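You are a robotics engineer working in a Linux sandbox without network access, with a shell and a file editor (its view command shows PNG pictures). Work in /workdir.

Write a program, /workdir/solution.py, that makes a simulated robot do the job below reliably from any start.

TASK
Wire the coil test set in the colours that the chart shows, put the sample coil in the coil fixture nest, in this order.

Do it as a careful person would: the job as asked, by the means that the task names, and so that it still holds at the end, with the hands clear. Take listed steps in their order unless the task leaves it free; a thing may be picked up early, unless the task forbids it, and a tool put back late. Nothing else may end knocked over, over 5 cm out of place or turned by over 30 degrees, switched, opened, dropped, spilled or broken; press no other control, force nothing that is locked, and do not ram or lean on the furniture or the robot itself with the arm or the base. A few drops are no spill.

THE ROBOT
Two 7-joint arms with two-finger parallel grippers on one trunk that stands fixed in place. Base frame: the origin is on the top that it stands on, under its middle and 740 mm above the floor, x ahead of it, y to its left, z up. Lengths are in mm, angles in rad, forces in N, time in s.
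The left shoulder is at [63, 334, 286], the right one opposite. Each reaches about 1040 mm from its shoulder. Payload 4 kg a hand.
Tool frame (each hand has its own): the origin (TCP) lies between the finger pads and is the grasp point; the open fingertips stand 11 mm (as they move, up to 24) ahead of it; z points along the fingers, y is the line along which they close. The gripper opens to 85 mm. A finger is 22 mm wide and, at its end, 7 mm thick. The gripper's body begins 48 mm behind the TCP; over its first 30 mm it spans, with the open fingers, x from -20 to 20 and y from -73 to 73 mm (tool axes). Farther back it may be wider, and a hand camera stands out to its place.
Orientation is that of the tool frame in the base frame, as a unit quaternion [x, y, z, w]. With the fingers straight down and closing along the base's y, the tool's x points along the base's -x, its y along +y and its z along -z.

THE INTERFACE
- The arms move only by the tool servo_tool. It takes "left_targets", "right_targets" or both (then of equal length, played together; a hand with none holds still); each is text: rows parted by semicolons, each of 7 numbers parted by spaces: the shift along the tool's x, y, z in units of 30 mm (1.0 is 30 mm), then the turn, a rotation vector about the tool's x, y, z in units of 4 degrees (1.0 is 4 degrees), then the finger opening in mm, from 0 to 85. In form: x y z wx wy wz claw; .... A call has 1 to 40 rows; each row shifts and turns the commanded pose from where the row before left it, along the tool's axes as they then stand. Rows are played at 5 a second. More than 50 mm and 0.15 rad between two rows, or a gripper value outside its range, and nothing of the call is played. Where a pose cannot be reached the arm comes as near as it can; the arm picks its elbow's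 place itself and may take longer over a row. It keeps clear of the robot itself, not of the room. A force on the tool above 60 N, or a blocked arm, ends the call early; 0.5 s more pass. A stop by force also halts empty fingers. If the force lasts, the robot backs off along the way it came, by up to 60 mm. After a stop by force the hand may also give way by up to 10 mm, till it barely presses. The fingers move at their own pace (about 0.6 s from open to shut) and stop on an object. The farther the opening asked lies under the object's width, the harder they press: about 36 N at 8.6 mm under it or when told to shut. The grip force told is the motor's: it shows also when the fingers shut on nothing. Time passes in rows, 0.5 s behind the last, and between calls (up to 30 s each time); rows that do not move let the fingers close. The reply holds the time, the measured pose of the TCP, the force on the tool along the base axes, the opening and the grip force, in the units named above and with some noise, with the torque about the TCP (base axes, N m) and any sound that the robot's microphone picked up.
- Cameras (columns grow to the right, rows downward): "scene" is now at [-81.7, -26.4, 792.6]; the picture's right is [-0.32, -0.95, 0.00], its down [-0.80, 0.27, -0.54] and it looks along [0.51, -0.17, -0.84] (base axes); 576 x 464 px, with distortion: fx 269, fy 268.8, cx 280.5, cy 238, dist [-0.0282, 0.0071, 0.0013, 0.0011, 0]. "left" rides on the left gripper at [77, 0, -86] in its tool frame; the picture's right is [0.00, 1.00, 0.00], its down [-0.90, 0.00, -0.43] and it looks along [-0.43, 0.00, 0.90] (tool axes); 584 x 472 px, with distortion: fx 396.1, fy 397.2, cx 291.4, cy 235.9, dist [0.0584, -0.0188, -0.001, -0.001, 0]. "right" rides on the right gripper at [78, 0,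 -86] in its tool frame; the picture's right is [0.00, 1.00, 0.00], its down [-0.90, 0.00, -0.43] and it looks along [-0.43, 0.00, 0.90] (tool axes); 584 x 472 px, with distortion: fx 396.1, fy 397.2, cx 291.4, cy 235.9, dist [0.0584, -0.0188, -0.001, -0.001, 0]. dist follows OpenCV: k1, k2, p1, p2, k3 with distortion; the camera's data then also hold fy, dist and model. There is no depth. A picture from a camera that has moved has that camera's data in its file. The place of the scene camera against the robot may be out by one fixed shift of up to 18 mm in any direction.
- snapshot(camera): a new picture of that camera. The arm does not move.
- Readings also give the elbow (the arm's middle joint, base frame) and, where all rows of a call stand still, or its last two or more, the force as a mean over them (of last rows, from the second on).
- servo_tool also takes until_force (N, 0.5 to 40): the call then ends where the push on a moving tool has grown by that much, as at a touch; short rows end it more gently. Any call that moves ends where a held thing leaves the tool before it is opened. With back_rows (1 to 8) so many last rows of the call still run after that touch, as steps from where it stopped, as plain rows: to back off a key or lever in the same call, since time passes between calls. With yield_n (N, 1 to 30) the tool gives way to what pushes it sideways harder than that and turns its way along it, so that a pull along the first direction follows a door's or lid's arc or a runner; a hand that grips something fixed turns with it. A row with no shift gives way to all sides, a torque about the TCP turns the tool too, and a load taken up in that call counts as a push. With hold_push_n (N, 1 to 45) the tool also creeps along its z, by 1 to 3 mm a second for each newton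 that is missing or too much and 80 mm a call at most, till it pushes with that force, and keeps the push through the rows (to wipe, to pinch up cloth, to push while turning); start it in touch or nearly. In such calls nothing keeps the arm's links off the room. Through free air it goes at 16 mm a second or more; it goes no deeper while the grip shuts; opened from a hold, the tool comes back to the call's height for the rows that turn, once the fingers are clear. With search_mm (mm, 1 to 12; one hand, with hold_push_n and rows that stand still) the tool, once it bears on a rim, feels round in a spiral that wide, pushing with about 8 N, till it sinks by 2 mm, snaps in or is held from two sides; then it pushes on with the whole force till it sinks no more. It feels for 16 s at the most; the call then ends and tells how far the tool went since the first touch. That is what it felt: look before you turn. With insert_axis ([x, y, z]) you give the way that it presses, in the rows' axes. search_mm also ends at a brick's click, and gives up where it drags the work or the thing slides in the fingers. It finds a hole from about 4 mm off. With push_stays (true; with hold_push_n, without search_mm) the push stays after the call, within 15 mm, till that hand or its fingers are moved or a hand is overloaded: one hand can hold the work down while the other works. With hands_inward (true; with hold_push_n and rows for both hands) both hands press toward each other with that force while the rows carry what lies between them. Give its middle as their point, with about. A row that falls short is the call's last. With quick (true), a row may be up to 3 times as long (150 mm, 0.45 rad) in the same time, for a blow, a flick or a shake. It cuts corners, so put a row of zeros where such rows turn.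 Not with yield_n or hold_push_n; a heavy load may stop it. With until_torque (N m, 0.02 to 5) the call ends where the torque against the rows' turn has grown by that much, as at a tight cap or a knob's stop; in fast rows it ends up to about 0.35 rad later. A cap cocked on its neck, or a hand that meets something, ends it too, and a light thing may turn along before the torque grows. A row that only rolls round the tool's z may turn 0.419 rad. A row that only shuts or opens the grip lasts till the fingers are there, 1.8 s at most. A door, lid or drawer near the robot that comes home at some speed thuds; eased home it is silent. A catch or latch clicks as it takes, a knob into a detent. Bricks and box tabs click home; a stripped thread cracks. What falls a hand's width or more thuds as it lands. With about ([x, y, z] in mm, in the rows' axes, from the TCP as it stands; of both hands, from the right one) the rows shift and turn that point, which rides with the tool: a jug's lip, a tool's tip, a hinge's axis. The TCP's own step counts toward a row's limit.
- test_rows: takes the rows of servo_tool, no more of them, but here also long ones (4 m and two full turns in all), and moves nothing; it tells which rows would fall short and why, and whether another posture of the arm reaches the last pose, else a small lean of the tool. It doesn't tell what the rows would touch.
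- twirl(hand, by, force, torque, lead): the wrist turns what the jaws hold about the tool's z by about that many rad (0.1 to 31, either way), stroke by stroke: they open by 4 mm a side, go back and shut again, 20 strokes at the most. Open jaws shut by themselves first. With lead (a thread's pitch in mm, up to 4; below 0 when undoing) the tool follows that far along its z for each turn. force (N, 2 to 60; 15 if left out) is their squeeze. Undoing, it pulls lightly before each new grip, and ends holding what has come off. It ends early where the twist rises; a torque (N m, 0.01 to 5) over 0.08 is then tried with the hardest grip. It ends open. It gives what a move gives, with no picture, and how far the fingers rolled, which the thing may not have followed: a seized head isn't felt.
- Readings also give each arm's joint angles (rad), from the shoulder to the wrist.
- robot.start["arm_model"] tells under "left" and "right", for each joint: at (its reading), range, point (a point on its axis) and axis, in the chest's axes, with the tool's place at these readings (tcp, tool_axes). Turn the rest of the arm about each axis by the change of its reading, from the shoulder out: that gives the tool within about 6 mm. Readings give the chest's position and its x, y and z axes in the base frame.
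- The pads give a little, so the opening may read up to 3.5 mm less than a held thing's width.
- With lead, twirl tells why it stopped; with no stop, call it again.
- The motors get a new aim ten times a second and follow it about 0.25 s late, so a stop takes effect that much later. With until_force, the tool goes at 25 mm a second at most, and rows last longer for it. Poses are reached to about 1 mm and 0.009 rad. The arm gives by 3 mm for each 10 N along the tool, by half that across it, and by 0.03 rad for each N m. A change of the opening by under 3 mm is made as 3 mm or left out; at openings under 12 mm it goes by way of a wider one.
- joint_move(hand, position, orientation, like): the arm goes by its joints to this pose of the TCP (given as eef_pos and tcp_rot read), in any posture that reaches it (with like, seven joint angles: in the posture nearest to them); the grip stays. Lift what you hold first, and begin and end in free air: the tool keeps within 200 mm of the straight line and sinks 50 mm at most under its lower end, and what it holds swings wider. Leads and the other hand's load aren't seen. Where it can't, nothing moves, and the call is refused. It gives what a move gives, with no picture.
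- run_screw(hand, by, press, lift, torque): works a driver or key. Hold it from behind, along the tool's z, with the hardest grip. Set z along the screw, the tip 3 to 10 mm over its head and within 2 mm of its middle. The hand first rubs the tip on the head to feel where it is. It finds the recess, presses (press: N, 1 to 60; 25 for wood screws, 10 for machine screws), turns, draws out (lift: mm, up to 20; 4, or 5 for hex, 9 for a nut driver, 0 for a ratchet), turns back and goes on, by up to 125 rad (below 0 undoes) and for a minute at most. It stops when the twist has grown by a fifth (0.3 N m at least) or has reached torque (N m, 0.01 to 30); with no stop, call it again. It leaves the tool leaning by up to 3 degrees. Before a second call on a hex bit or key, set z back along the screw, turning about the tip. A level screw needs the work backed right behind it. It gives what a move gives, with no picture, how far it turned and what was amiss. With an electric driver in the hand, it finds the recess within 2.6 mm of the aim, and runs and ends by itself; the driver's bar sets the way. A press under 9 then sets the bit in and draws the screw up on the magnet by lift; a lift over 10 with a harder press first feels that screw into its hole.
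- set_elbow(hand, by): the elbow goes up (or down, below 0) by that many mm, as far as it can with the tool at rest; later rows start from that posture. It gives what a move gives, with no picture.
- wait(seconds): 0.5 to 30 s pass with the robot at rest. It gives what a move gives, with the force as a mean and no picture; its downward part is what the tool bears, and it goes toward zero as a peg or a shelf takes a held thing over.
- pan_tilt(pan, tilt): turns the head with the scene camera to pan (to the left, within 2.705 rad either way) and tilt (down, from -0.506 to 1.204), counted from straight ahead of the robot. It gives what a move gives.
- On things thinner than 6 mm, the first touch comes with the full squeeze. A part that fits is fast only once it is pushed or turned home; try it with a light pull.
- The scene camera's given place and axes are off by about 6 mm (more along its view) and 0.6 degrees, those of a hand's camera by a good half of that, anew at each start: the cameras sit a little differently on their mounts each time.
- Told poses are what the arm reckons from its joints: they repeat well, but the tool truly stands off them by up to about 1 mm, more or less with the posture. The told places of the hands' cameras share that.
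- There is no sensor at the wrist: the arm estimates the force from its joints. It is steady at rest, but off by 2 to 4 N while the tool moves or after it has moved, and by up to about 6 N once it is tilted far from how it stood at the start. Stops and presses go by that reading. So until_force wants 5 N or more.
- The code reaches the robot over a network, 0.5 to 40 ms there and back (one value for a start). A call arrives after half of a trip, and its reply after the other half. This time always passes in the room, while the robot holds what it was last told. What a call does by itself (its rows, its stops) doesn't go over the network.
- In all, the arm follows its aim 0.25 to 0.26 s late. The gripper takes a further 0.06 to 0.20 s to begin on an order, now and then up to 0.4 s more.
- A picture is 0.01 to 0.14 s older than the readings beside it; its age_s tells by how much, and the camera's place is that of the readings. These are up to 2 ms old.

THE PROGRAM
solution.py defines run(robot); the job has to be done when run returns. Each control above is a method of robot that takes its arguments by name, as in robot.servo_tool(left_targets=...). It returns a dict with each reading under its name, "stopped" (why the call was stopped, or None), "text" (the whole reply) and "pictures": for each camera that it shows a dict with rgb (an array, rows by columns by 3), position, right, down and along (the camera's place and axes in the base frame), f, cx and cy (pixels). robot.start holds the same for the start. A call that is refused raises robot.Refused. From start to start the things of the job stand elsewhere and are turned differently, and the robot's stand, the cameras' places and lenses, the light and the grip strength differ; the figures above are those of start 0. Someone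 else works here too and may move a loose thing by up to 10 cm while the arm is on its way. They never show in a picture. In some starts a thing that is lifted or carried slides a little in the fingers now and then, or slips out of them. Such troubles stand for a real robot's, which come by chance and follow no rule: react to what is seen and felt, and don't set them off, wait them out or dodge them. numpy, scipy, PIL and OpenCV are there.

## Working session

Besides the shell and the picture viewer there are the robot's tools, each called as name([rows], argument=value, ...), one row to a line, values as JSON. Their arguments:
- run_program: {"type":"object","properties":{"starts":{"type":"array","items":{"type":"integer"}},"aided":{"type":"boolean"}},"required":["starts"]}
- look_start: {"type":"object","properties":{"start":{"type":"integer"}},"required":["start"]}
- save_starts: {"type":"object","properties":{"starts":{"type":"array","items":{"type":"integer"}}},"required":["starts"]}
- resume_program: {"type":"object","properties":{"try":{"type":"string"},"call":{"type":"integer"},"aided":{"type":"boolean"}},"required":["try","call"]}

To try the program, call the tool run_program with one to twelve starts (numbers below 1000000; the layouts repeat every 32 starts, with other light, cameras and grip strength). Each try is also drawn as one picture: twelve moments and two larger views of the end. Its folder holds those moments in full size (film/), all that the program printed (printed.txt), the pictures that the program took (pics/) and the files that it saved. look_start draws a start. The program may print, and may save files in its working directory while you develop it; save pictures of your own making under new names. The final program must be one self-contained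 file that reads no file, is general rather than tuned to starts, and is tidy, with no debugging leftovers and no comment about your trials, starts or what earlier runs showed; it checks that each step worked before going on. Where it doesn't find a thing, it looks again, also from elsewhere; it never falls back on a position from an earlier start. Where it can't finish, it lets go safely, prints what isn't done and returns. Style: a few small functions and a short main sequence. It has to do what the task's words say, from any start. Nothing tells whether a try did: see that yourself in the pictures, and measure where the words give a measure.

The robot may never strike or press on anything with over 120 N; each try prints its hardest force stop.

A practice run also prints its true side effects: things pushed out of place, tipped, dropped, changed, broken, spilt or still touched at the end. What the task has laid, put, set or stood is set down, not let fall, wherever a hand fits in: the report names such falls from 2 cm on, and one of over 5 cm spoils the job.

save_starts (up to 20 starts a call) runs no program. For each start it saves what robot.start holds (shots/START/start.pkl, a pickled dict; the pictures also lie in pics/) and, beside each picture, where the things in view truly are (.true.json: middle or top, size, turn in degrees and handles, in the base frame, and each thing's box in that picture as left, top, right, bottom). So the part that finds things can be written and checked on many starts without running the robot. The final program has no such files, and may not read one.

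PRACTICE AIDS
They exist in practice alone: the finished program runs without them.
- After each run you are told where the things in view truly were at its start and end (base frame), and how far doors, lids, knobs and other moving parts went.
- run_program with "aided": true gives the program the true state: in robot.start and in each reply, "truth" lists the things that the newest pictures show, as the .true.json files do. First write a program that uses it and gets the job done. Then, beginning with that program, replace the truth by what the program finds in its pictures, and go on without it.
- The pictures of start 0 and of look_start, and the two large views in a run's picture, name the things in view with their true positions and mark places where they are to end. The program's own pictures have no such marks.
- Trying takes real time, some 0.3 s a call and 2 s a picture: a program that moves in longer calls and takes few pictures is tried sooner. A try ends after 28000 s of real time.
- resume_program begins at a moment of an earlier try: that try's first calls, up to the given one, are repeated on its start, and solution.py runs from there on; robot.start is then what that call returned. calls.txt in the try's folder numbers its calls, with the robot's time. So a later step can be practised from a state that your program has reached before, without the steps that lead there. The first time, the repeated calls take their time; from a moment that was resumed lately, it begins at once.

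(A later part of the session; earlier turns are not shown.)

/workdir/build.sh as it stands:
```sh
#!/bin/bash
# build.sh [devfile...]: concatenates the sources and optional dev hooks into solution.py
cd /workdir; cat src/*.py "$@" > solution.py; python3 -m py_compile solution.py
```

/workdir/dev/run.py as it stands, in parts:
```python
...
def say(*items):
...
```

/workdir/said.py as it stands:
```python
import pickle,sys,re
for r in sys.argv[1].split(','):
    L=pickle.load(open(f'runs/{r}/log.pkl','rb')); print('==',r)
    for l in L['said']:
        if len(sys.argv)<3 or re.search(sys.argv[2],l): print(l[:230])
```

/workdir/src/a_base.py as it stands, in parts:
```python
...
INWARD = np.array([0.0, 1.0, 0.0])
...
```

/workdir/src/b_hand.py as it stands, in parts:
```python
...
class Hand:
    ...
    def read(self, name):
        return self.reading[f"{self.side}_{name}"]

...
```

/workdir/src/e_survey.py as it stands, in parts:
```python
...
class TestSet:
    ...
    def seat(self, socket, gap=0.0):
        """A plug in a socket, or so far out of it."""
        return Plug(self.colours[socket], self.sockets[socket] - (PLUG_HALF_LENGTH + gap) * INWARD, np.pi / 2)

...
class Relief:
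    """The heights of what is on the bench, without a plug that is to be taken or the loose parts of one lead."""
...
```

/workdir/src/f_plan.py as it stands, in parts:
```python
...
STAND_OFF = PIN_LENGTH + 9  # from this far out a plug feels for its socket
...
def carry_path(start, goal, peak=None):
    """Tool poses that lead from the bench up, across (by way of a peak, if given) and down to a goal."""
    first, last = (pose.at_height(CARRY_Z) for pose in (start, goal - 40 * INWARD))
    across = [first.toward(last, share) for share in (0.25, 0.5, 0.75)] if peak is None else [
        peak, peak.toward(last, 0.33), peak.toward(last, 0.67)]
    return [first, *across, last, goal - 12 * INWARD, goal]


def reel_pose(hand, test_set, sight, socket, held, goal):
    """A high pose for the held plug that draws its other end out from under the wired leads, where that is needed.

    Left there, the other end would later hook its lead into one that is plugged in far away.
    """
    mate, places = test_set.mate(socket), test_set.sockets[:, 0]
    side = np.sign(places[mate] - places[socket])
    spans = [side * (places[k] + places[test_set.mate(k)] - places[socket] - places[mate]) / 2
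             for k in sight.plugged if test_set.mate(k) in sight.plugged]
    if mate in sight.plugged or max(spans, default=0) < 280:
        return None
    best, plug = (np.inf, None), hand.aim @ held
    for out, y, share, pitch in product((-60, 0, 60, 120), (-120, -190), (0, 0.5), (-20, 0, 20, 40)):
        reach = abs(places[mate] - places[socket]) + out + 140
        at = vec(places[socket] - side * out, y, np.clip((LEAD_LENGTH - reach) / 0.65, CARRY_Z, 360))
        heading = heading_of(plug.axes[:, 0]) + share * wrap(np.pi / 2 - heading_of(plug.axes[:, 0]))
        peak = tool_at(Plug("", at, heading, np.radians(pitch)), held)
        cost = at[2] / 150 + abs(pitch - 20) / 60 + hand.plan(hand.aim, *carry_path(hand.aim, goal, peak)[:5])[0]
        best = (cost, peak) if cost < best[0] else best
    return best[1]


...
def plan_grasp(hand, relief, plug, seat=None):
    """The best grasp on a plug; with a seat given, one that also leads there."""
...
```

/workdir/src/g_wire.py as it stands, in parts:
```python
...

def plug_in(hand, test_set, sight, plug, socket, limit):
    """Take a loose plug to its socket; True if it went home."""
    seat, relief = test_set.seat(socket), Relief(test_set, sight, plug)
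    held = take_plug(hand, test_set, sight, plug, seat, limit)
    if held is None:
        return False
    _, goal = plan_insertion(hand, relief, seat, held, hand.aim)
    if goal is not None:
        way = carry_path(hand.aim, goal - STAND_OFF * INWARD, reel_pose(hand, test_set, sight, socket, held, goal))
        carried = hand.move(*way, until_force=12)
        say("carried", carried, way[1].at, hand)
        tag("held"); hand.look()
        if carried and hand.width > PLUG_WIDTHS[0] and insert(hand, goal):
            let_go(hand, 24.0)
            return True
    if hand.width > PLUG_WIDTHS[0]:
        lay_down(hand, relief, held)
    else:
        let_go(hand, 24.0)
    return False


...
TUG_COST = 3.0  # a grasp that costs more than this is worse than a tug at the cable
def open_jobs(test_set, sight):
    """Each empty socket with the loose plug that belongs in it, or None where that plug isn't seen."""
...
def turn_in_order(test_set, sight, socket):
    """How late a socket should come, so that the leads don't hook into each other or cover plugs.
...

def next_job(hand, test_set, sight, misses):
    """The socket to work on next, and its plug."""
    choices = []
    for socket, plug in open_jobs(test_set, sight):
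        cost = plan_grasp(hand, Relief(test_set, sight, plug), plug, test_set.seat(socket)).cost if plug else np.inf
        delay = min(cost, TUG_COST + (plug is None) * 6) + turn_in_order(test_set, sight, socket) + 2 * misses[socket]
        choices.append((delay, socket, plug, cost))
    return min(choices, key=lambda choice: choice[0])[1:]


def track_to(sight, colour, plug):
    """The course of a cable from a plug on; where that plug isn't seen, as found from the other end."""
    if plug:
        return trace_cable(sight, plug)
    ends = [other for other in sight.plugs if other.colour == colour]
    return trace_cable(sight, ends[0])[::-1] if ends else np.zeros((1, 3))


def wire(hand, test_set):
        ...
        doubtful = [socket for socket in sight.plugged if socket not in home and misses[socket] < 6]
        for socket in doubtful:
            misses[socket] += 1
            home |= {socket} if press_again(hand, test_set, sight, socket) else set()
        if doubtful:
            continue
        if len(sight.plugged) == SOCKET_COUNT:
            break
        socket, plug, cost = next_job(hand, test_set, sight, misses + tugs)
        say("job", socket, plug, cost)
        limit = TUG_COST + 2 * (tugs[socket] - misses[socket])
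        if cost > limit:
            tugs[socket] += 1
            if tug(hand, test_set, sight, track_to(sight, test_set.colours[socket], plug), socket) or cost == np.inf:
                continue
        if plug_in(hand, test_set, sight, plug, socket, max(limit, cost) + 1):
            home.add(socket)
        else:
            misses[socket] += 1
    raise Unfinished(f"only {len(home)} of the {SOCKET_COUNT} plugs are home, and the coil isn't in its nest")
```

View /workdir/v/a.png

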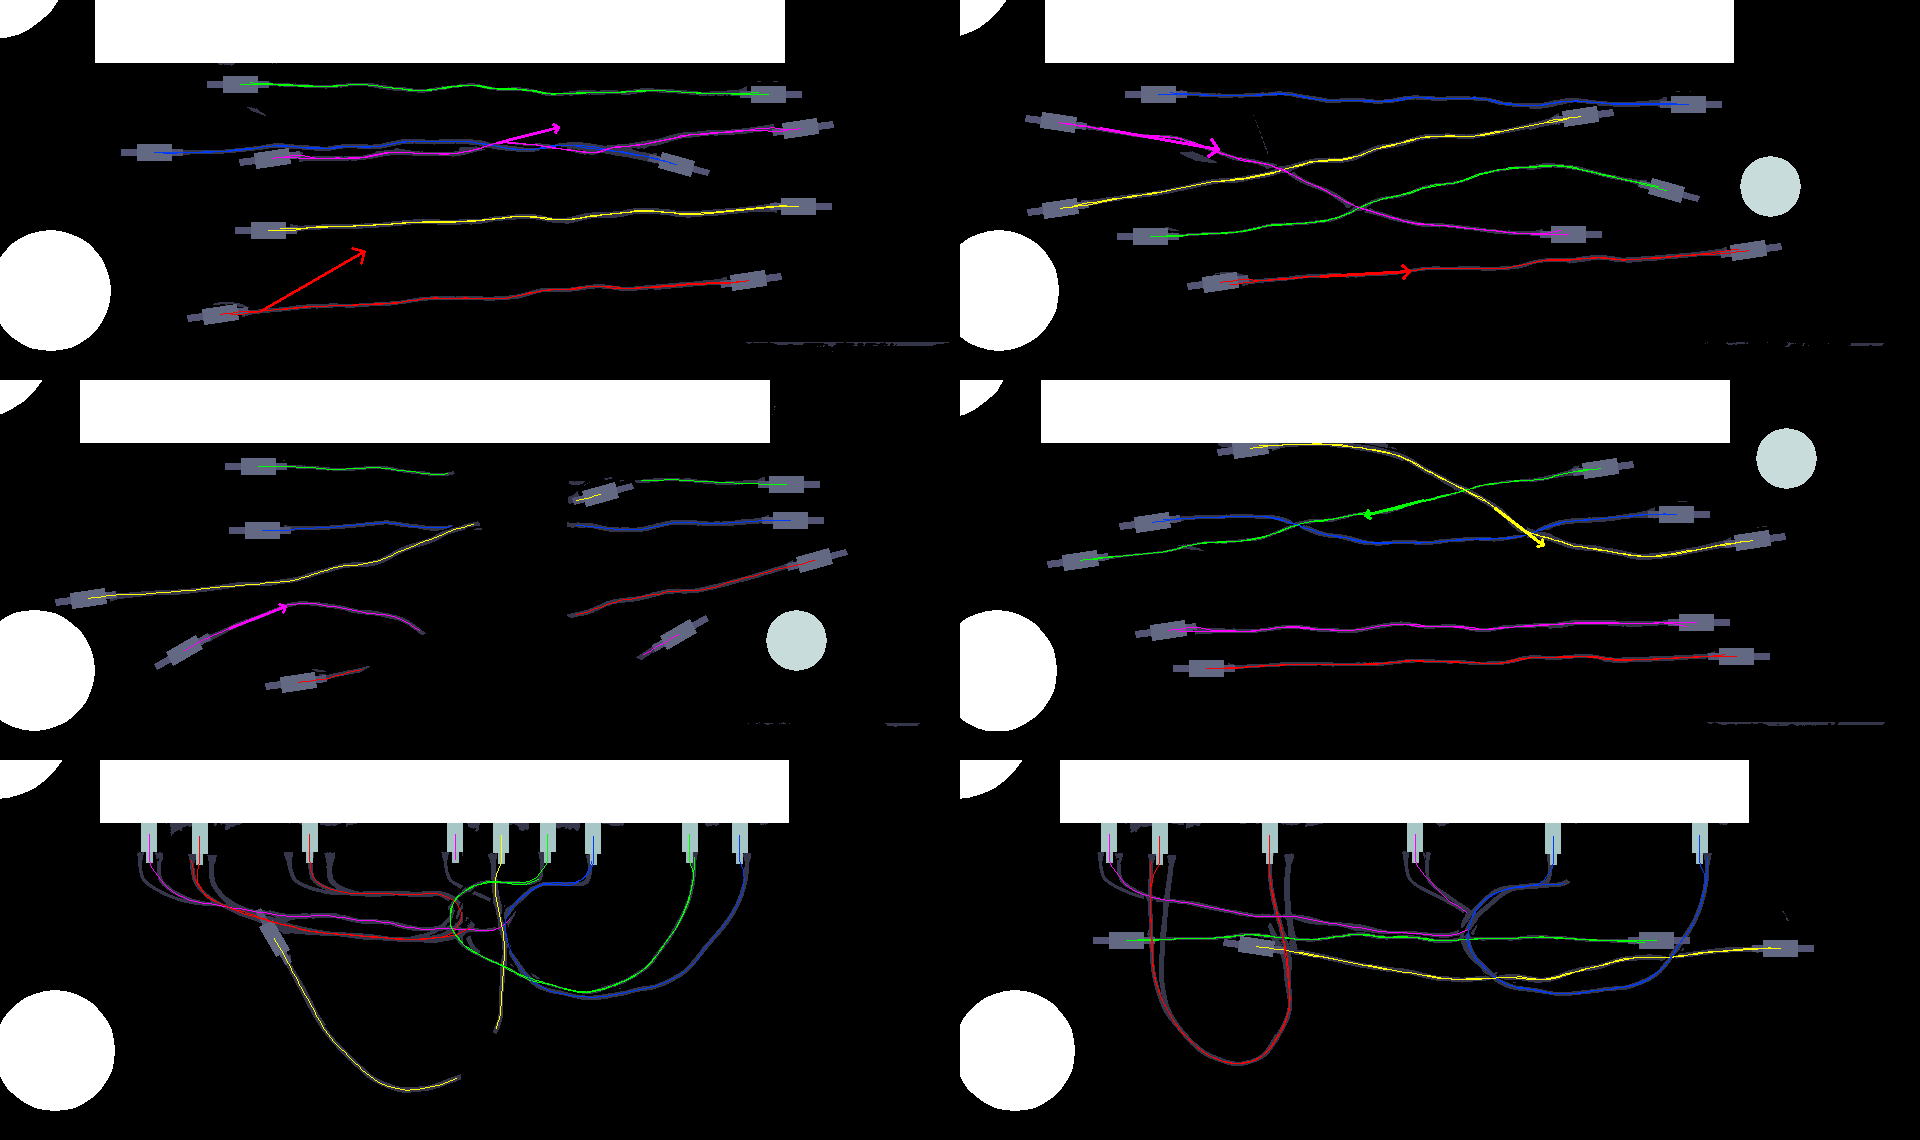

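```bash
cd /workdir; cat > ed.py <<'E'
def sub(f,a,b,cnt=1):
    f='/workdir/src/'+f; s=open(f).read(); assert a in s,(f,a); open(f,'w').write(s.replace(a,b,cnt))
def swap(f,first,nxt,text):
    """replace from the text `first` up to the text `nxt` (None: to the end)"""
    f='/workdir/src/'+f; s=open(f).read(); a=s.index(first); b=len(s) if nxt is None else s.index(nxt,a+1)
    open(f,'w').write(s[:a]+text+s[b:])
E
python3 - <<'E'
from ed import *
swap('f_plan.py','def reel_pose','    best, plug = (np.inf','''def reel_pose(hand, test_set, socket, held, goal):
    """A high pose for the held plug that draws the lead's other end out to near its own socket."""
    mate, places = test_set.mate(socket), test_set.sockets[:, 0]
    side = np.sign(places[mate] - places[socket])
''')
sub('g_wire.py','''def plug_in(hand, test_set, sight, plug, socket, limit):
    """Take a loose plug to its socket; True if it went home."""''','''def plug_in(hand, test_set, sight, plug, socket, limit, reel):
    """Take a loose plug to its socket, on the way reeling its lead in if asked; True if it went home."""''')
sub('g_wire.py','''        way = carry_path(hand.aim, goal - STAND_OFF * INWARD, reel_pose(hand, test_set, sight, socket, held, goal))
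''','''        peak = reel_pose(hand, test_set, socket, held, goal) if reel else None
        way = carry_path(hand.aim, goal - STAND_OFF * INWARD, peak)
''')
swap('g_wire.py','def next_job','def track_to','''def would_hook(test_set, sight, socket):
    """Whether a lead's other end lies among wired leads that are too far away to be hooked into."""
    places, mate = test_set.sockets[:, 0], test_set.mate(socket)
    middles = [(places[k] + places[test_set.mate(k)]) / 2 for k in sight.plugged if test_set.mate(k) in sight.plugged]
    return any(np.sign(mate - socket) * (middle - (places[socket] + places[mate]) / 2) > 280 for middle in middles)


def next_job(hand, test_set, sight, setbacks):
    """The socket to work on next, its plug, the cost of the grasp, and whether to reel the lead in."""
    plugs = dict(open_jobs(test_set, sight))
    costs = {socket: plan_grasp(hand, Relief(test_set, sight, plug), plug, test_set.seat(socket)).cost if plug else np.inf
             for socket, plug in plugs.items()}
    socket = min(plugs, key=lambda k: (min(costs[k], TUG_COST + 6 * (plugs[k] is None)) + 2 * setbacks[k]
                                       + turn_in_order(test_set, sight, k)))
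    mate = test_set.mate(socket)
    reel = mate in plugs and (costs[mate] > TUG_COST or would_hook(test_set, sight, socket))
    say("costs", {k: round(float(c), 1) for k, c in costs.items()})
    return socket, plugs[socket], costs[socket], reel


''')
sub('g_wire.py','socket, plug, cost = next_job','socket, plug, cost, reel = next_job')
sub('g_wire.py','say("job", socket, plug, cost)','say("job", socket, plug, cost, reel)')
sub('g_wire.py','max(limit, cost) + 1):','max(limit, cost) + 1, reel):')
E
./build.sh dev/log.py dev/run.py; python3 -c "import solution"
```

```text
(no output)
```

run_program(starts=[0,2,8,12,17,25], aided=true)

```text
start 0: the program ran to its end; ended at 994 s after 445 calls; force stops 0; side effects: none; picture: runs/014_start0/film.png
truly, at the start (base frame, mm): red lead middle [581.0, -318.0, 2.0]; red plug middle [314.0, -314.0, 7.0], turned 89.0 degrees; red plug middle [848.0, -322.0, 7.0], turned -91.0 degrees; black lead middle [455.0, -301.0, 2.0]; black plug middle [188.0, -305.0, 7.0], turned 91.0 degrees; black plug middle [722.0, -296.0, 7.0], turned -89.0 degrees; yellow lead middle [565.0, -213.0, 3.0]; yellow plug middle [298.0, -209.0, 7.0], turned 90.0 degrees; yellow plug middle [830.0, -236.0, 7.0], turned -98.0 degrees; green lead middle [345.0, -173.0, 3.0]; green plug middle [89.0, -120.0, 7.0], turned 93.0 degrees; green plug middle [603.0, -225.0, 7.0], turned -91.0 degrees; blue lead middle [490.0, -179.0, 2.0]; blue plug middle [224.0, -156.0, 7.0], turned 86.0 degrees; blue plug middle [756.0, -201.0, 7.0], turned -95.0 degrees; sample coil middle [898.0, -132.0, 21.0], turned 22.0 degrees
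truly, at the end (base frame, mm): red lead middle [246.0, -251.0, 14.0]; red plug middle [205.0, -113.0, 30.0], turned 0.0 degrees; red plug middle [315.0, -113.0, 30.0], turned 0.0 degrees; black lead middle [306.0, -234.0, 13.0]; black plug middle [155.0, -113.0, 30.0], turned 0.0 degrees; black plug middle [461.0, -113.0, 30.0], turned 0.0 degrees; yellow lead middle [502.0, -226.0, 18.0]; yellow plug middle [365.0, -113.0, 30.0], turned -145.0 degrees; yellow plug middle [507.0, -113.0, 30.0], turned 0.0 degrees; green lead middle [596.0, -238.0, 17.0]; green plug middle [553.0, -114.0, 30.0], turned 0.0 degrees; green plug middle [695.0, -113.0, 30.0], turned 0.0 degrees; blue lead middle [621.0, -231.0, 15.0]; blue plug middle [599.0, -113.0, 30.0], turned 0.0 degrees; blue plug middle [745.0, -113.0, 30.0], turned 0.0 degrees; sample coil middle [530.0, -44.0, 85.0], turned -4.0 degrees
The test set is wired and the coil is in its nest.

start 2: the program ran to its end; ended at 1361 s after 568 calls; force stops 0; side effects: none; picture: runs/014_start2/film.png
truly, at the start (base frame, mm): red lead middle [495.0, -336.0, 2.0]; red plug middle [229.0, -353.0, 7.0], turned 94.0 degrees; red plug middle [762.0, -320.0, 7.0], turned -87.0 degrees; black lead middle [548.0, -186.0, 3.0]; black plug middle [282.0, -199.0, 7.0], turned 91.0 degrees; black plug middle [814.0, -167.0, 7.0], turned -87.0 degrees; yellow lead middle [545.0, -257.0, 2.0]; yellow plug middle [278.0, -268.0, 7.0], turned 92.0 degrees; yellow plug middle [812.0, -247.0, 7.0], turned -88.0 degrees; green lead middle [514.0, -128.0, 2.0]; green plug middle [248.0, -122.0, 7.0], turned 89.0 degrees; green plug middle [781.0, -134.0, 7.0], turned -91.0 degrees; blue lead middle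 [428.0, -187.0, 4.0]; blue plug middle [161.0, -192.0, 7.0], turned 91.0 degrees; blue plug middle [692.0, -206.0, 7.0], turned -103.0 degrees; sample coil middle [1000.0, -73.0, 21.0], turned 154.0 degrees
truly, at the end (base frame, mm): red lead middle [245.0, -251.0, 15.0]; red plug middle [205.0, -113.0, 30.0], turned 0.0 degrees; red plug middle [315.0, -113.0, 30.0], turned 0.0 degrees; black lead middle [316.0, -234.0, 13.0]; black plug middle [155.0, -113.0, 30.0], turned 0.0 degrees; black plug middle [461.0, -113.0, 30.0], turned 1.0 degrees; yellow lead middle [389.0, -233.0, 12.0]; yellow plug middle [365.0, -113.0, 30.0], turned 0.0 degrees; yellow plug middle [507.0, -113.0, 30.0], turned 0.0 degrees; green lead middle [514.0, -128.0, 2.0]; green plug middle [248.0, -122.0, 7.0], turned 89.0 degrees; green plug middle [781.0, -134.0, 7.0], turned -91.0 degrees; blue lead middle [581.0, -164.0, 28.0]; blue plug middle [599.0, -113.0, 30.0], turned -1.0 degrees; blue plug middle [745.0, -113.0, 30.0], turned -1.0 degrees; sample coil middle [1000.0, -73.0, 21.0], turned 154.0 degrees
Not done: only 8 of the 10 plugs are home, and the coil isn't in its nest

start 8: the program ran to its end; ended at 1267 s after 598 calls; force stops 0; side effects: none; picture: runs/014_start8/film.png
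truly, at the start (base frame, mm): red lead middle [545.0, -306.0, 2.0]; red plug middle [278.0, -323.0, 7.0], turned 94.0 degrees; red plug middle [811.0, -290.0, 7.0], turned -86.0 degrees; black lead middle [370.0, -223.0, 2.0]; black plug middle [112.0, -162.0, 7.0], turned 82.0 degrees; black plug middle [630.0, -274.0, 7.0], turned -92.0 degrees; yellow lead middle [382.0, -201.0, 3.0]; yellow plug middle [119.0, -247.0, 7.0], turned 99.0 degrees; yellow plug middle [645.0, -156.0, 7.0], turned -80.0 degrees; green lead middle [471.0, -237.0, 3.0]; green plug middle [209.0, -276.0, 7.0], turned 92.0 degrees; green plug middle [732.0, -231.0, 7.0], turned -105.0 degrees; blue lead middle [484.0, -139.0, 2.0]; blue plug middle [217.0, -134.0, 7.0], turned 89.0 degrees; blue plug middle [751.0, -144.0, 7.0], turned -91.0 degrees; sample coil middle [830.0, -227.0, 21.0], turned 36.0 degrees
truly, at the end (base frame, mm): red lead middle [260.0, -254.0, 12.0]; red plug middle [205.0, -114.0, 30.0], turned 0.0 degrees; red plug middle [315.0, -113.0, 30.0], turned 0.0 degrees; black lead middle [308.0, -232.0, 10.0]; black plug middle [155.0, -113.0, 30.0], turned 0.0 degrees; black plug middle [461.0, -113.0, 31.0], turned 0.0 degrees; yellow lead middle [430.0, -166.0, 11.0]; yellow plug middle [365.0, -113.0, 30.0], turned 0.0 degrees; yellow plug middle [507.0, -113.0, 30.0], turned 0.0 degrees; green lead middle [555.0, -209.0, 12.0]; green plug middle [553.0, -113.0, 30.0], turned 0.0 degrees; green plug middle [695.0, -113.0, 30.0], turned 0.0 degrees; blue lead middle [629.0, -226.0, 11.0]; blue plug middle [599.0, -113.0, 30.0], turned 0.0 degrees; blue plug middle [745.0, -113.0, 30.0], turned 0.0 degrees; sample coil middle [830.0, -227.0, 21.0], turned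 36.0 degrees
Not done: only 9 of the 10 plugs are home, and the coil isn't in its nest

start 12: the program ran to its end; ended at 886 s after 400 calls; force stops 0; side effects: none; picture: runs/014_start12/film.png
truly, at the start (base frame, mm): red lead middle [582.0, -280.0, 2.0]; red plug middle [322.0, -342.0, 7.0], turned 99.0 degrees; red plug middle [842.0, -220.0, 7.0], turned -77.0 degrees; black lead middle [456.0, -303.0, 3.0]; black plug middle [206.0, -314.0, 7.0], turned 117.0 degrees; black plug middle [704.0, -293.0, 7.0], turned -59.0 degrees; yellow lead middle [373.0, -218.0, 3.0]; yellow plug middle [111.0, -259.0, 7.0], turned 95.0 degrees; yellow plug middle [631.0, -152.0, 7.0], turned -76.0 degrees; green lead middle [547.0, -135.0, 2.0]; green plug middle [280.0, -126.0, 7.0], turned 88.0 degrees; green plug middle [813.0, -143.0, 7.0], turned -92.0 degrees; blue lead middle [552.0, -185.0, 2.0]; blue plug middle [285.0, -190.0, 7.0], turned 92.0 degrees; blue plug middle [819.0, -181.0, 7.0], turned -89.0 degrees; sample coil middle [819.0, -300.0, 21.0], turned -126.0 degrees
truly, at the end (base frame, mm): red lead middle [294.0, -244.0, 13.0]; red plug middle [205.0, -113.0, 30.0], turned 0.0 degrees; red plug middle [315.0, -113.0, 30.0], turned 0.0 degrees; black lead middle [268.0, -205.0, 33.0]; black plug middle [155.0, -113.0, 30.0], turned 0.0 degrees; black plug middle [461.0, -114.0, 30.0], turned -1.0 degrees; yellow lead middle [431.0, -253.0, 11.0]; yellow plug middle [365.0, -113.0, 30.0], turned 0.0 degrees; yellow plug middle [507.0, -115.0, 30.0], turned 0.0 degrees; green lead middle [690.0, -159.0, 11.0]; green plug middle [553.0, -113.0, 30.0], turned -179.0 degrees; green plug middle [695.0, -114.0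, 30.0], turned 0.0 degrees; blue lead middle [662.0, -251.0, 10.0]; blue plug middle [599.0, -113.0, 30.0], turned 0.0 degrees; blue plug middle [745.0, -113.0, 30.0], turned 0.0 degrees; sample coil middle [530.0, -46.0, 85.0], turned -81.0 degrees
The test set is wired and the coil is in its nest.

start 17: the program ran to its end; ended at 1978 s after 794 calls; force stops 0; side effects: none; picture: runs/014_start17/film.png
truly, at the start (base frame, mm): red lead middle [536.0, -321.0, 2.0]; red plug middle [269.0, -326.0, 7.0], turned 91.0 degrees; red plug middle [803.0, -316.0, 7.0], turned -89.0 degrees; black lead middle [498.0, -287.0, 2.0]; black plug middle [231.0, -291.0, 7.0], turned 91.0 degrees; black plug middle [765.0, -283.0, 7.0], turned -89.0 degrees; yellow lead middle [566.0, -164.0, 4.0]; yellow plug middle [313.0, -109.0, 7.0], turned 97.0 degrees; yellow plug middle [821.0, -200.0, 7.0], turned -81.0 degrees; green lead middle [404.0, -177.0, 3.0]; green plug middle [141.0, -220.0, 7.0], turned 96.0 degrees; green plug middle [667.0, -129.0, 7.0], turned -82.0 degrees; blue lead middle [479.0, -188.0, 2.0]; blue plug middle [215.0, -181.0, 7.0], turned 96.0 degrees; blue plug middle [743.0, -174.0, 7.0], turned -88.0 degrees; sample coil middle [850.0, -121.0, 21.0], turned 36.0 degrees
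truly, at the end (base frame, mm): red lead middle [194.0, -188.0, 19.0]; red plug middle [205.0, -113.0, 30.0], turned 0.0 degrees; red plug middle [315.0, -113.0, 30.0], turned 0.0 degrees; black lead middle [233.0, -304.0, 6.0]; black plug middle [155.0, -118.0, 30.0], turned 0.0 degrees; black plug middle [429.0, -274.0, 9.0], turned -53.0 degrees; yellow lead middle [464.0, -202.0, 14.0]; yellow plug middle [365.0, -113.0, 30.0], turned -180.0 degrees; yellow plug middle [507.0, -113.0, 30.0], turned -1.0 degrees; green lead middle [571.0, -236.0, 25.0]; green plug middle [553.0, -113.0, 30.0], turned 0.0 degrees; green plug middle [695.0, -113.0, 30.0], turned 0.0 degrees; blue lead middle [624.0, -219.0, 11.0]; blue plug middle [599.0, -113.0, 30.0], turned 0.0 degrees; blue plug middle [745.0, -113.0, 30.0], turned 0.0 degrees; sample coil middle [850.0, -121.0, 21.0], turned 36.0 degrees
Not done: only 8 of the 10 plugs are home, and the coil isn't in its nest

start 25: the program ran to its end; ended at 1529 s after 683 calls; force stops 0; side effects: none; picture: runs/014_start25/film.png
truly, at the start (base frame, mm): red lead middle [446.0, 328.0, 3.0]; red plug middle [706.0, 286.0, 7.0], turned -103.0 degrees; red plug middle [181.0, 330.0, 7.0], turned 86.0 degrees; black lead middle [544.0, 307.0, 2.0]; black plug middle [808.0, 340.0, 7.0], turned -90.0 degrees; black plug middle [279.0, 287.0, 7.0], turned 94.0 degrees; yellow lead middle [603.0, 266.0, 2.0]; yellow plug middle [870.0, 286.0, 7.0], turned -85.0 degrees; yellow plug middle [337.0, 253.0, 7.0], turned 91.0 degrees; green lead middle [510.0, 233.0, 2.0]; green plug middle [777.0, 218.0, 7.0], turned -93.0 degrees; green plug middle [243.0, 248.0, 7.0], turned 87.0 degrees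; blue lead middle [612.0, 152.0, 2.0]; blue plug middle [879.0, 147.0, 7.0], turned -91.0 degrees; blue plug middle [346.0, 158.0, 7.0], turned 89.0 degrees; sample coil middle [178.0, 274.0, 21.0], turned -173.0 degrees
truly, at the end (base frame, mm): red lead middle [711.0, 231.0, 16.0]; red plug middle [795.0, 113.0, 30.0], turned 0.0 degrees; red plug middle [685.0, 113.0, 30.0], turned 180.0 degrees; black lead middle [658.0, 212.0, 15.0]; black plug middle [845.0, 113.0, 30.0], turned -180.0 degrees; black plug middle [539.0, 113.0, 30.0], turned -180.0 degrees; yellow lead middle [577.0, 248.0, 11.0]; yellow plug middle [635.0, 113.0, 30.0], turned 180.0 degrees; yellow plug middle [493.0, 113.0, 30.0], turned -180.0 degrees; green lead middle [422.0, 238.0, 12.0]; green plug middle [447.0, 113.0, 30.0], turned 180.0 degrees; green plug middle [305.0, 113.0, 30.0], turned 180.0 degrees; blue lead middle [398.0, 205.0, 17.0]; blue plug middle [401.0, 113.0, 30.0], turned 179.0 degrees; blue plug middle [255.0, 113.0, 30.0], turned 180.0 degrees; sample coil middle [467.0, 42.0, 84.0], turned -164.0 degrees
Not done: the coil isn't in its nest
```

```bash
cd /workdir; python3 said.py 014_start0 'job|carried|search|press|coil |tug|laid|grip|seen|placed|lower' | grep -v survey | sed 's/stopped in row [0-9]* (\(right\|left\) hand)://; s/it sank and bears again, or is held fr/sank/' | cut -c1-150
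```

```text
== 014_start0
v14 job 9 blue[ 204.  -102.     6.5] h352 r0 s1.40 0.00 False
v16 carried True [197.1 -97.4  88. ] [t87 #48 w13.2 F[-1, 0, 1]  ]
v17 search [ 0.1 -6.   1.8] [-0.2, 9.3, 1.5] [t91 #50 w12.8 F[-2, -2, 1]  sank ]
v17 press True 4 [ 0.  -0.5  1.1] [ -0.  -10.5   0.4] [t95 #54 w12.8 F[-2, -11, 1]  heard: snap]
v20 job 7 blue[-264.   -62.     6.5] h165 r0 s1.44 1.07 False
v22 carried True [-180.  -69.   88.] [t157 #78 w13.2 F[-1, 0, 0]  ]
v23 search [-1.3 -0.2  2.3] [-1.6, 5.7, 0.1] [t166 #80 w12.8 F[0, -1, 2]  sank heard: snap]
v26 job 8 green[  54.  -142.     6.5] h345 r0 s1.31 0.25 True
v28 carried True [ 256.8 -116.9  200.3] [t226 #103 w13.7 F[-1, 0, 0]  ]
v29 search [  2.2 -11.4   6.9] [1.2, 1.0, 6.4] [t244 #105 w13.2 F[-4, -6, 1]  ]
v29 search [  7.6 -11.2   2.7] [6.1, 0.4, 0.0] [t263 #107 w12.8 F[1, -7, 3]  ]
v29 laid down [161.  -77.7  21.4] [t268 #110 w12.8 F[0, 0, 2]  the force on the tool changed by as muc ]
v32 job 5 yellow[ 300.  -132.     6.5] h14 r0 s1.43 0.15 True
v34 carried True [  68.8 -133.1  196.7] [t329 #133 w13.2 F[-1, 0, 1]  ]
v35 search [-0.  -5.3  1.8] [0.2, 9.5, 2.0] [t333 #135 w13.2 F[-2, -1, 1]  sank ]
v35 press True 5 [-0.   0.3  1.2] [ -0.4 -18.7   0.5] [t339 #140 w13.2 F[-2, -18, 1]  heard: snap]
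v38 job 3 yellow[-214.  -118.     6.5] h172 r0 s1.45 0.18 False
v40 carried True [-203.6 -109.3   88. ] [t392 #164 w13.2 F[0, 1, 2]  ]
v41 search [ 0.2 -5.3  1.2] [-0.1, 5.4, 0.4] [t396 #166 w13.2 F[0, 0, 1]  sank ]
v41 press True 3 [ 0.4 -0.5  1. ] [ -0.2 -12.4   2.7] [t399 #169 w12.8 F[0, -11, 4]  heard: snap]
v44 job 8 green[238.  -70.    6.5] h37 r0 s1.37 0.00 False
v46 carried True [208.8 -78.3  88. ] [t449 #191 w13.2 F[-1, 0, 2]  ]
v47 search [ 0.2 -0.9  1.4] [0.2, 4.9, 1.1] [t464 #193 w12.8 F[0, -2, 0]  sank ]
v47 press True 3 [0.1 0.2 0.5] [ -1.3 -10.5   0.3] [t467 #196 w12.8 F[-2, -11, 3]  heard: snap]
v50 job 6 green[-232.   -70.     6.5] h165 r0 s1.44 0.04 False
v52 carried True [-168.6  -75.6   88. ] [t525 #220 w13.2 F[-1, 0, 1]  ]
v53 search [-0.3 -3.2  0.7] [-0.6, 2.6, 0.5] [t536 #222 w12.8 F[-2, -1, 0]  sank ]
v53 press True 3 [ 0.3 -0.3  0.4] [ -1.9 -10.1   1.6] [t539 #225 w12.8 F[-3, -10, 3]  heard: snap]
v56 job 1 red[-230.  -214.     6.5] h180 r0 s1.47 1.92 True
v61 job 0 black[-356.  -202.     6.5] h187 r0 s1.18 2.79 True
v63 carried True [-433.7 -119.5  104.1] [t632 #264 w13.2 F[-1, -1, 1]  ]
v64 search [ 1.1 -5.9  1.3] [0.8, 8.5, 0.8] [t636 #266 w12.8 F[-1, -2, 0]  sank ]
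v64 press True 5 [0.8 0.5 0.6] [  0.9 -31.8   0.2] [t641 #271 w12.8 F[0, -33, 1]  heard: snap]
v67 job 4 black[  46.  -210.     6.5] h352 r0 s1.17 0.37 False
v69 carried True [   7.3 -177.2   88. ] [t693 #295 w13.2 F[0, 1, 1]  ]
v70 search [ 0.5 -7.3  4.3] [1.5, 8.6, 4.3] [t699 #297 w13.2 F[-1, 0, 1]  sank ]
v70 press True 7 [-0.1  0.3  2.6] [  0.1 -25.7  -0.1] [t706 #304 w12.8 F[0, -24, 1]  heard: snap]
v73 job 1 red[-232.  -214.     6.5] h180 r0 s1.47 0.97 True
v75 carried True [-388.6 -120.4  342.8] [t783 #328 w12.8 F[-2, -1, 1]  ]
v76 search [ 0.6 -2.1  1.8] [-0.1, 7.6, 1.0] [t787 #330 w12.8 F[-1, 0, 0]  sank ]
v76 press True 2 [0.7 1.  1.2] [ 3.  -7.5 -2.5] [t790 #332 w12.8 F[1, -9, -2]  heard: snap]
v79 press False 7 [ 0.3 -9.   0.1] [ -0.8 -39.5   1. ] [t826 #355 w13.2 F[-1, -40, 1]  ]
v82 press True 7 [ 0.2 -1.1  0.6] [ -1.1 -38.3   1.6] [t865 #378 w13.2 F[-1, -39, 2]  ]
v85 job 2 red[  -6.  -204.     6.5] h0 r0 s1.42 0.76 False
v87 carried True [ -65.7 -173.9   88. ] [t919 #401 w12.8 F[-1, -1, 1]  ]
v88 search [-0.6 -4.8  2.6] [0.0, 8.9, 1.3] [t923 #403 w12.8 F[0, -2, 1]  sank ]
v88 press True 4 [-0.3  0.9  1.8] [  0.6 -13.7  -0.8] [t927 #407 w12.8 F[0, -14, 0]  heard: snap]
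v93 coil likeness 0.87 [353. -32.   0.]
v93 coil [350.1 -32.3   2.1] 22.00 (array([ 0.5,  0.1, -0.9]), array([ 0.5, -0.1, -0.9]))
v95 lowered [ 0.  -0.9  7.4] [t981 #432 w34.0 F[0, 0, 2]  the force on the tool changed by as muc ]
v95 lowered [-3.2  0.3  7.7] [t983 #434 w34.0 F[-1, 0, 2]  the force on the tool changed by as muc ]
v95 lowered [ 2.9 -0.5  7.3] [t985 #436 w34.0 F[-1, 1, 2]  the force on the tool changed by as muc ]
v98 coil likeness 0.60 [-22.6  58.   62. ]
v98 placed (array([-1.6,  1.5,  2.2]), np.float64(4.0))
```

```bash
cd /workdir; cat > sd.sh <<'E'
#!/bin/bash
# sd.sh RUN REGEX [width]
python3 said.py $1 "$2" | sed 's/stopped in row [0-9]* (\(right\|left\) hand)://; s/it sank and bears again, or is held fr[o]*/sank/; s/the force on the tool changed by as mu[ch]*/FORCE/; s/  */ /g; s/\. / /g; s/ 6.5\]/]/' | cut -c1-${3:-150}
E
chmod +x sd.sh; ./sd.sh 014_start2 'job|tug|laid|grip|seen|press False|carried False|cost inf' | head -32;  ./sd.sh 014_start8 'job|tug|laid|grip|seen|press False|carried False|cost inf' | head -40
```

```text
== 014_start2
v16 job 9 blue[ 178 -106] h345 r0 s1.47 0.00 False
v24 job 7 blue[-228 -86] h172 r0 s1.49 1.17 False
v32 job 5 yellow[ 300 -146] h0 r0 s1.34 0.00 False
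v40 job 3 yellow[-288 -150] h150 r0 s1.53 1.22 False
v48 job 8 green[268 -34] h0 r0 s1.36 inf True
v48 tug 8 105 [268 -34 0.] None
v53 job 0 black[-186 -150] h180 r0 s1.26 1.26 True
v61 job 4 black[ 104 -190] h345 r0 s1.04 0.37 False
v69 job 1 red[-280 -252] h187 r0 s1.40 1.44 True
v75 job 2 red[ 54 -204] h352 r0 s1.29 0.44 False
v83 job 8 green[268 -34] h0 r0 s1.30 inf True
v83 tug 8 105 [268 -34 0.] None
v88 job 6 green[-260 -22] h180 r0 s1.44 inf True
v88 tug 6 105 [-260 -22 0.] None
v93 job 8 green[268 -34] h0 r0 s1.31 inf True
v93 tug 8 105 [268 -34 0.] None
v98 job 6 green[-260 -22] h180 r0 s1.42 inf True
v98 tug 6 105 [-260 -22 0.] None
v103 job 8 green[268 -34] h0 r0 s1.34 inf True
v103 tug 8 105 [268 -34 0.] None
v108 job 6 green[-258 -22] h180 r0 s1.42 inf True
v108 tug 6 105 [-258 -22 0.] None
v113 job 8 green[268 -34] h0 r0 s1.35 inf True
v113 tug 8 105 [268 -34 0.] None
v118 job 6 green[-260 -22] h180 r0 s1.44 inf True
v118 tug 6 105 [-260 -22 0.] None
v123 job 8 green[268 -34] h0 r0 s1.39 inf True
v123 tug 8 105 [268 -34 0.] None
v128 job 6 green[-260 -24] h180 r0 s1.44 inf True
v128 tug 6 105 [-260 -24 0.] None
v133 job 8 green[268 -34] h0 r0 s1.32 inf True
== 014_start8
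v14 job 8 green[ 208 -130] h345 r0 s1.29 0.00 False
v20 job 6 green[-270 -176] h180 r0 s1.42 0.35 False
v22 grasp green[-269.3 -175.4 6.6] h178 r1 s1.04 cost inf [t139 #72 w85.2 F[1, -1, -2] ]
v25 job 6 green[-268 -176] h180 r0 s1.35 1.33 False
v25 tug 6 104 [-268 -176 0.] (array([-220.1, -176.9, 26.8]), array([-130.2, -181.4, 26.8]))
v25 tugged True [t176 #86 w3.2 F[-1, -1, 2] ]
v35 job 6 green[-210 -172] h142 r0 s1.40 1.45 False
v41 job 9 blue[226 -44] h0 r0 s1.35 1.53 True
v47 job 7 blue[-76 -20] h195 r0 s1.46 inf False
v47 tug 7 101 [-76 -20 0.] (array([157.4, -85.1, 26.8]), array([ 178.4, -141.3, 26.8]))
v47 tugged False [t404 #180 w2.4 F[2, 3, -3] FORCE ]
v50 job 7 blue[-108 -8] h180 r0 s1.46 inf False
v50 tug 7 102 [-108 -8 0.] (array([ 85.1, -92.4, 24.5]), array([ 128.5, -133.8, 24.5]))
v50 tugged True [t448 #197 w3.2 F[0, 0, 1] ]
v53 job 7 blue[-60 -24] h157 r0 s1.46 inf False
v53 tug 7 103 [-60 -24 0.] (array([ -7.3, -52.3, 24.5]), array([ 126.5, -140 , 24.5]))
v53 tugged True [t498 #214 w3.2 F[0, 0, 2] ]
v56 job 7 blue[ 94 -98] h97 r0 s1.44 0.00 False
v62 job 5 yellow[116 -58] h7 r0 s1.44 0.00 False
v68 job 3 yellow[-406 -152] h202 r0 s1.51 1.93 False
v74 press False 11 [-1 8.8 1 ] [ 0 -40 2.5] [t738 #331 w12.8 F[0, -40, 2] ]
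v77 press False 11 [-1 8.6 1.1] [ -0.2 -41.1 0.7] [t779 #358 w12.8 F[0, -41, 1] ]
v80 press False 9 [-1.1 8.8 0.4] [ -0 -43.9 1.8] [t820 #383 w12.8 F[0, -44, 2] ]
v83 press False 12 [-1 8.4 1.2] [ 1.2 -37.5 1 ] [t862 #411 w12.8 F[1, -37, 1] ]
v86 press False 9 [-1.3 8.8 0.7] [ 0.8 -39.2 1.7] [t905 #437 w12.8 F[1, -38, 2] ]
v89 press False 9 [-1 8.9 0.5] [ 0 -40.6 1.1] [t949 #463 w12.8 F[0, -40, 1] ]
v92 job 1 red[-210 -230] h172 r0 s1.49 0.96 True
v98 job 2 red[ 10 -208] h337 r0 s1.34 0.76 False
v104 job 0 black[-398 -64] h172 r0 s1.11 2.78 True
v110 job 4 black[ 76 -192] h337 r0 s1.10 0.44 False
```

```bash
cd /workdir; for r in runs/014_* runs/011_* runs/013* runs/012*; do echo $r $(stat -c '%y' $r/log.pkl $r/film.png 2>/dev/null| cut -c12-19) $(ls $r/pics | wc -l) $(tail -1 $r/calls.txt); done; ./sd.sh 014_start17 'job|tug|laid|grip|seen|press False|carried False|cost inf|pop' 140| head -70
```

```text
runs/014_start0 19:02:24 00:00:00 202 445 994.0 s snapshot
runs/014_start12 18:59:26 00:00:00 194 398 886.3 s snapshot
runs/014_start17 19:18:30 00:00:00 554 794 1978.2 s servo_tool
runs/014_start2 19:04:08 00:00:00 392 568 1360.8 s snapshot
runs/014_start25 19:16:22 00:00:00 316 677 1528.5 s snapshot
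runs/014_start8 19:05:00 00:00:00 238 598 1267.2 s snapshot
runs/011_start0 14:36:20 00:00:00 26 45 57.2 s servo_tool
runs/011_start25 15:10:08 00:00:00 336 661 1390.3 s servo_tool
runs/011_start5 14:59:45 00:00:00 268 422 892.9 s snapshot
runs/013_start25 00:00:00 10 96 176.1 s servo_tool
runs/012_start25 00:00:00 6 86 158.8 s snapshot
== 014_start17
v14 job 9 blue[214 -74] h0 r0 s1.37 0.00 False
v20 job 7 blue[-246 -84] h172 r0 s1.40 1.55 False
v26 job 5 yellow[ 296 -100] h7 r0 s1.37 0.05 True
v32 job 3 yellow[-206 -36] h180 r0 s1.54 2.02 False
v38 job 8 green[140 -32] h22 r0 s1.26 2.29 False
v44 job 6 green[-278 -120] h172 r0 s1.40 0.32 False
v50 job 1 red[-252 -228] h180 r0 s1.35 1.17 True
v56 job 2 red[ 0 -228] h330 r0 s1.43 0.76 False
v58 grasp red[ 2.2 -227.8 7.6] h329 r0 s1.05 cost inf [t573 #254 w85.3 F[2, 1, 0] ]
v61 job 2 red[ 2 -228] h330 r0 s1.38 0.76 False
v63 grasp red[ 2.2 -227.7 7.7] h329 r0 s1.04 cost inf [t595 #266 w85.3 F[2, 0, 0] ]
v66 job 2 red[ 2 -228] h330 r0 s1.37 0.76 False
v66 tug 2 102 [ 2 -228 0.] (array([ -43.7, -203 , 26.8]), array([-122 , -112.1, 26.8]))
v66 tugged True [t627 #280 w2.5 F[0, 2, 1] ]
v69 job 2 red[ -48 -144] h22 r0 s1.38 0.58 False
v75 job 0 black[-350 -168] h210 r0 s1.13 2.81 True
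v81 no grip [0.9 0.6 8.6] [t793 #356 w29.9 F[2, 1, 1] ]
v91 job 4 black[ 94 -190] h337 r0 s0.94 inf True
v91 tug 4 105 [ 94 -190 0.] (array([ -60.2, -149.5, 24.5]), array([-119.6, -141 , 24.5]))
v91 tugged True [t869 #386 w2.9 F[2, 1, 0] ]
v101 job 0 black[-360 -6] h187 r0 s0.92 inf True
v101 tug 0 15 [-360 -6 0.] None
v111 job 0 None inf False
v111 tug 0 1 [0 0 0.] None
v121 job 0 None inf False
v121 tug 0 1 [0 0 0.] None
v131 job 0 None inf False
v131 tug 0 1 [0 0 0.] None
v141 job 0 black[-360 -6] h187 r0 s0.90 inf True
v141 tug 0 15 [-360 -6 0.] None
v151 job 0 None inf False
v151 tug 0 1 [0 0 0.] None
v161 job 0 None inf False
v161 tug 0 1 [0 0 0.] None
v171 job 0 None inf False
v171 tug 0 1 [0 0 0.] None
v181 job 0 None inf False
v181 tug 0 1 [0 0 0.] None
v191 job 0 None inf False
v191 tug 0 1 [0 0 0.] None
v201 job 0 None inf False
v201 tug 0 1 [0 0 0.] None
v211 job 0 None inf False
v211 tug 0 1 [0 0 0.] None
v221 job 0 None inf False
v221 tug 0 1 [0 0 0.] None
v231 job 0 None inf False
v231 tug 0 1 [0 0 0.] None
v241 job 0 None inf False
v241 tug 0 1 [0 0 0.] None
v251 job 0 None inf False
v251 tug 0 1 [0 0 0.] None
v261 job 4 black[ 32 -190] h337 r0 s0.90 0.44 True
v263 carried False [ 47.3 -196.3 107.9] [t1891 #758 w13.7 F[5, 2, -2] FORCE ]
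v264 laid down [ -16.8 -123.8 7.5] [t1896 #761 w2.2 F[1, 1, 4] ]
v274 job 4 black[ 56 -132] h0 r0 s0.94 inf True
v274 tug 4 105 [ 56 -132 0.] (array([ -53.5, -134.7, 24.5]), array([-208.1, -176.3, 24.5]))
v274 tugged True [t1975 #792 w2.2 F[0, 2, 0] ]
```

```bash
cd /workdir; ./sd.sh 014_start25,014_start12 'tug|laid|grip|seen|press False|carried False|cost inf|pop|coil [l\[].*[^)]$|lowered|placed' 140 | grep -v survey| head -60; python3 - <<'E'
import pickle,collections
L=pickle.load(open('/workdir/runs/014_start12/log.pkl','rb'))
t=0; T=collections.Counter(); N=collections.Counter()
lines=[l.split() for l in open('/workdir/runs/014_start12/calls.txt')]
for n,kw,rep in L['calls']:
    if isinstance(rep,dict) and 'clock' in rep:
        key=n+(' until' if 'until_force' in kw else ' search' if 'search_mm' in kw else '')
        T[key]+=rep['clock']-t; N[key]+=1; t=rep['clock']
print({k:(round(v),N[k]) for k,v in T.items()})
E
```

```text
== 014_start25
v17 press False 5 [ 0.6 -7.1 2.2] [ 0.3 -38.7 1.7] [t143 #63 w13.3 F[-1, 39, -1] ]
v17 laid down [ 146.5 -100.9 7.5] [t152 #67 w13.3 F[2, -1, 0] ]
v34 grasp yellow[-405.8 -185.7] h185 r1 s1.12 cost inf [t317 #140 w85.3 F[2, 0, 0] ]
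v46 press False 9 [ 1.2 -8.4 -2.2] [ 1.3 -36.4 0.3] [t457 #204 w13.3 F[-2, 37, -2] ]
v63 tug 9 105 [194 -98 0.] (array([ 104.3, -155.6, 24.5]), array([ -51.8, -191 , 24.5]))
v63 tugged True [t674 #297 w3.2 F[-1, -1, 0] ]
v75 grasp red[-244.8 -130 8 ] h171 r-2 s1.08 cost inf [t771 #329 w85.3 F[1, 1, -1] ]
v100 press False 11 [ 1.5 -3.4 1.8] [ 4.3 -32.3 0.2] [t1047 #432 w12.8 F[3, 5, 1] the arm was blocked; the commanded pose ]
v100 press False 11 [ 1.5 -3.9 2 ] [ 3.8 -34.7 1 ] [t1069 #447 w12.8 F[1, 2, -4] the arm was blocked; the commanded pose ]
v100 laid down [-319.8 -144.7 7.5] [t1078 #451 w12.8 F[1, 0, 0] ]
v109 tug 1 90 [-372 -136 0.] (array([-353.3, -201.2, 26.8]), array([-328 , -255.6, 26.8]))
v109 tugged True [t1200 #499 w2.9 F[2, 1, 1] ]
v120 coil likeness 0.79 [ 286 -173 0.]
v122 lowered [0.4 0.2 0.5] [t1333 #557 w35.1 F[0, 0, 1] FORCE ]
v125 coil likeness 0.77 [-9.7 54 62 ]
v125 placed (array([0.1, 0.5, 0.4]), np.float64(13.0))
v127 lowered [-0.2 0.1 5.5] [t1357 #576 w35.1 F[1, 0, 0] FORCE ]
v127 lowered [ 1 -2.2 6.4] [t1360 #578 w34.8 F[1, -1, -1] FORCE ]
v127 lowered [-0.9 1.7 5.5] [t1362 #580 w34.8 F[-1, -1, -2] FORCE ]
v130 coil likeness 0.80 [-5.7 55 62 ]
v130 placed (array([3.9, 0.3, 1 ]), np.float64(8.0))
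v132 lowered [-0.6 0.5 6.7] [t1386 #599 w35.1 F[1, 1, 1] FORCE ]
v132 lowered [3.1 1.5 6.7] [t1388 #601 w35.1 F[2, 1, -2] FORCE ]
v132 lowered [-2 -1.6 7.2] [t1391 #603 w35.1 F[-1, 2, -1] FORCE ]
v135 coil likeness 0.72 [-9.7 55 62 ]
v135 placed (array([ 0.7, -0.1, 0.1]), np.float64(11.0))
v137 lowered [0.1 0.1 5.5] [t1417 #622 w35.1 F[1, 1, 0] FORCE ]
v137 lowered [ 1.4 -1.7 6.2] [t1419 #624 w35.1 F[2, 0, -2] FORCE ]
v137 lowered [-0.9 3 5.4] [t1421 #626 w35.1 F[-3, 1, -1] FORCE ]
v140 coil likeness 0.79 [-5.7 52 62 ]
v140 placed (array([ 4.5, -0.1, 0.6]), np.float64(67.0))
v142 lowered [0.1 0.2 9.6] [t1442 #645 w36.0 F[1, 1, 0] FORCE ]
v142 lowered [2.2 1.1 9.4] [t1445 #647 w36.0 F[2, 1, 0] FORCE ]
v142 lowered [-2.6 -1 10.2] [t1447 #649 w36.0 F[-1, 0, 0] FORCE ]
v145 coil likeness -0.22 [73.3 73 62 ]
v145 placed None
== 014_start12
v52 grasp red[-196 -251.1 7.8] h179 r1 s1.11 cost inf [t496 #219 w85.1 F[0, -2, 2] ]
v67 tug 1 105 [-196 -252 0.] (array([-138.2, -249 , 26.8]), array([ -49.8, -115.6, 26.8]))
v67 tugged True [t666 #292 w2.9 F[0, -1, 0] ]
v84 coil likeness 0.80 [ 295 -199 0.]
v86 lowered [ 0 -0.2 1.4] [t847 #368 w35.2 F[1, 0, 0] FORCE ]
v89 coil likeness 0.79 [ 4.4 52 62 ]
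v89 placed (array([ 0 , -0.2, 1.1]), np.float64(77.0))
v91 lowered [-0.1 0.2 6.1] [t872 #387 w34.9 F[2, -2, 0] FORCE ]
v91 lowered [ 1.8 -1.5] [t875 #389 w34.9 F[-1, -1, 3] FORCE ]
v91 lowered [-2.1 1.8 6.2] [t877 #391 w34.9 F[2, -1, 2] FORCE ]
v94 coil likeness 0.89 [ 4.4 51 62 ]
v94 placed (array([ 0.2, -2.7, 1.8]), np.float64(88.0))
{'servo_tool': (315, 205), 'joint_move': (296, 55), 'servo_tool until': (212, 34), 'servo_tool search': (63, 10)}
```

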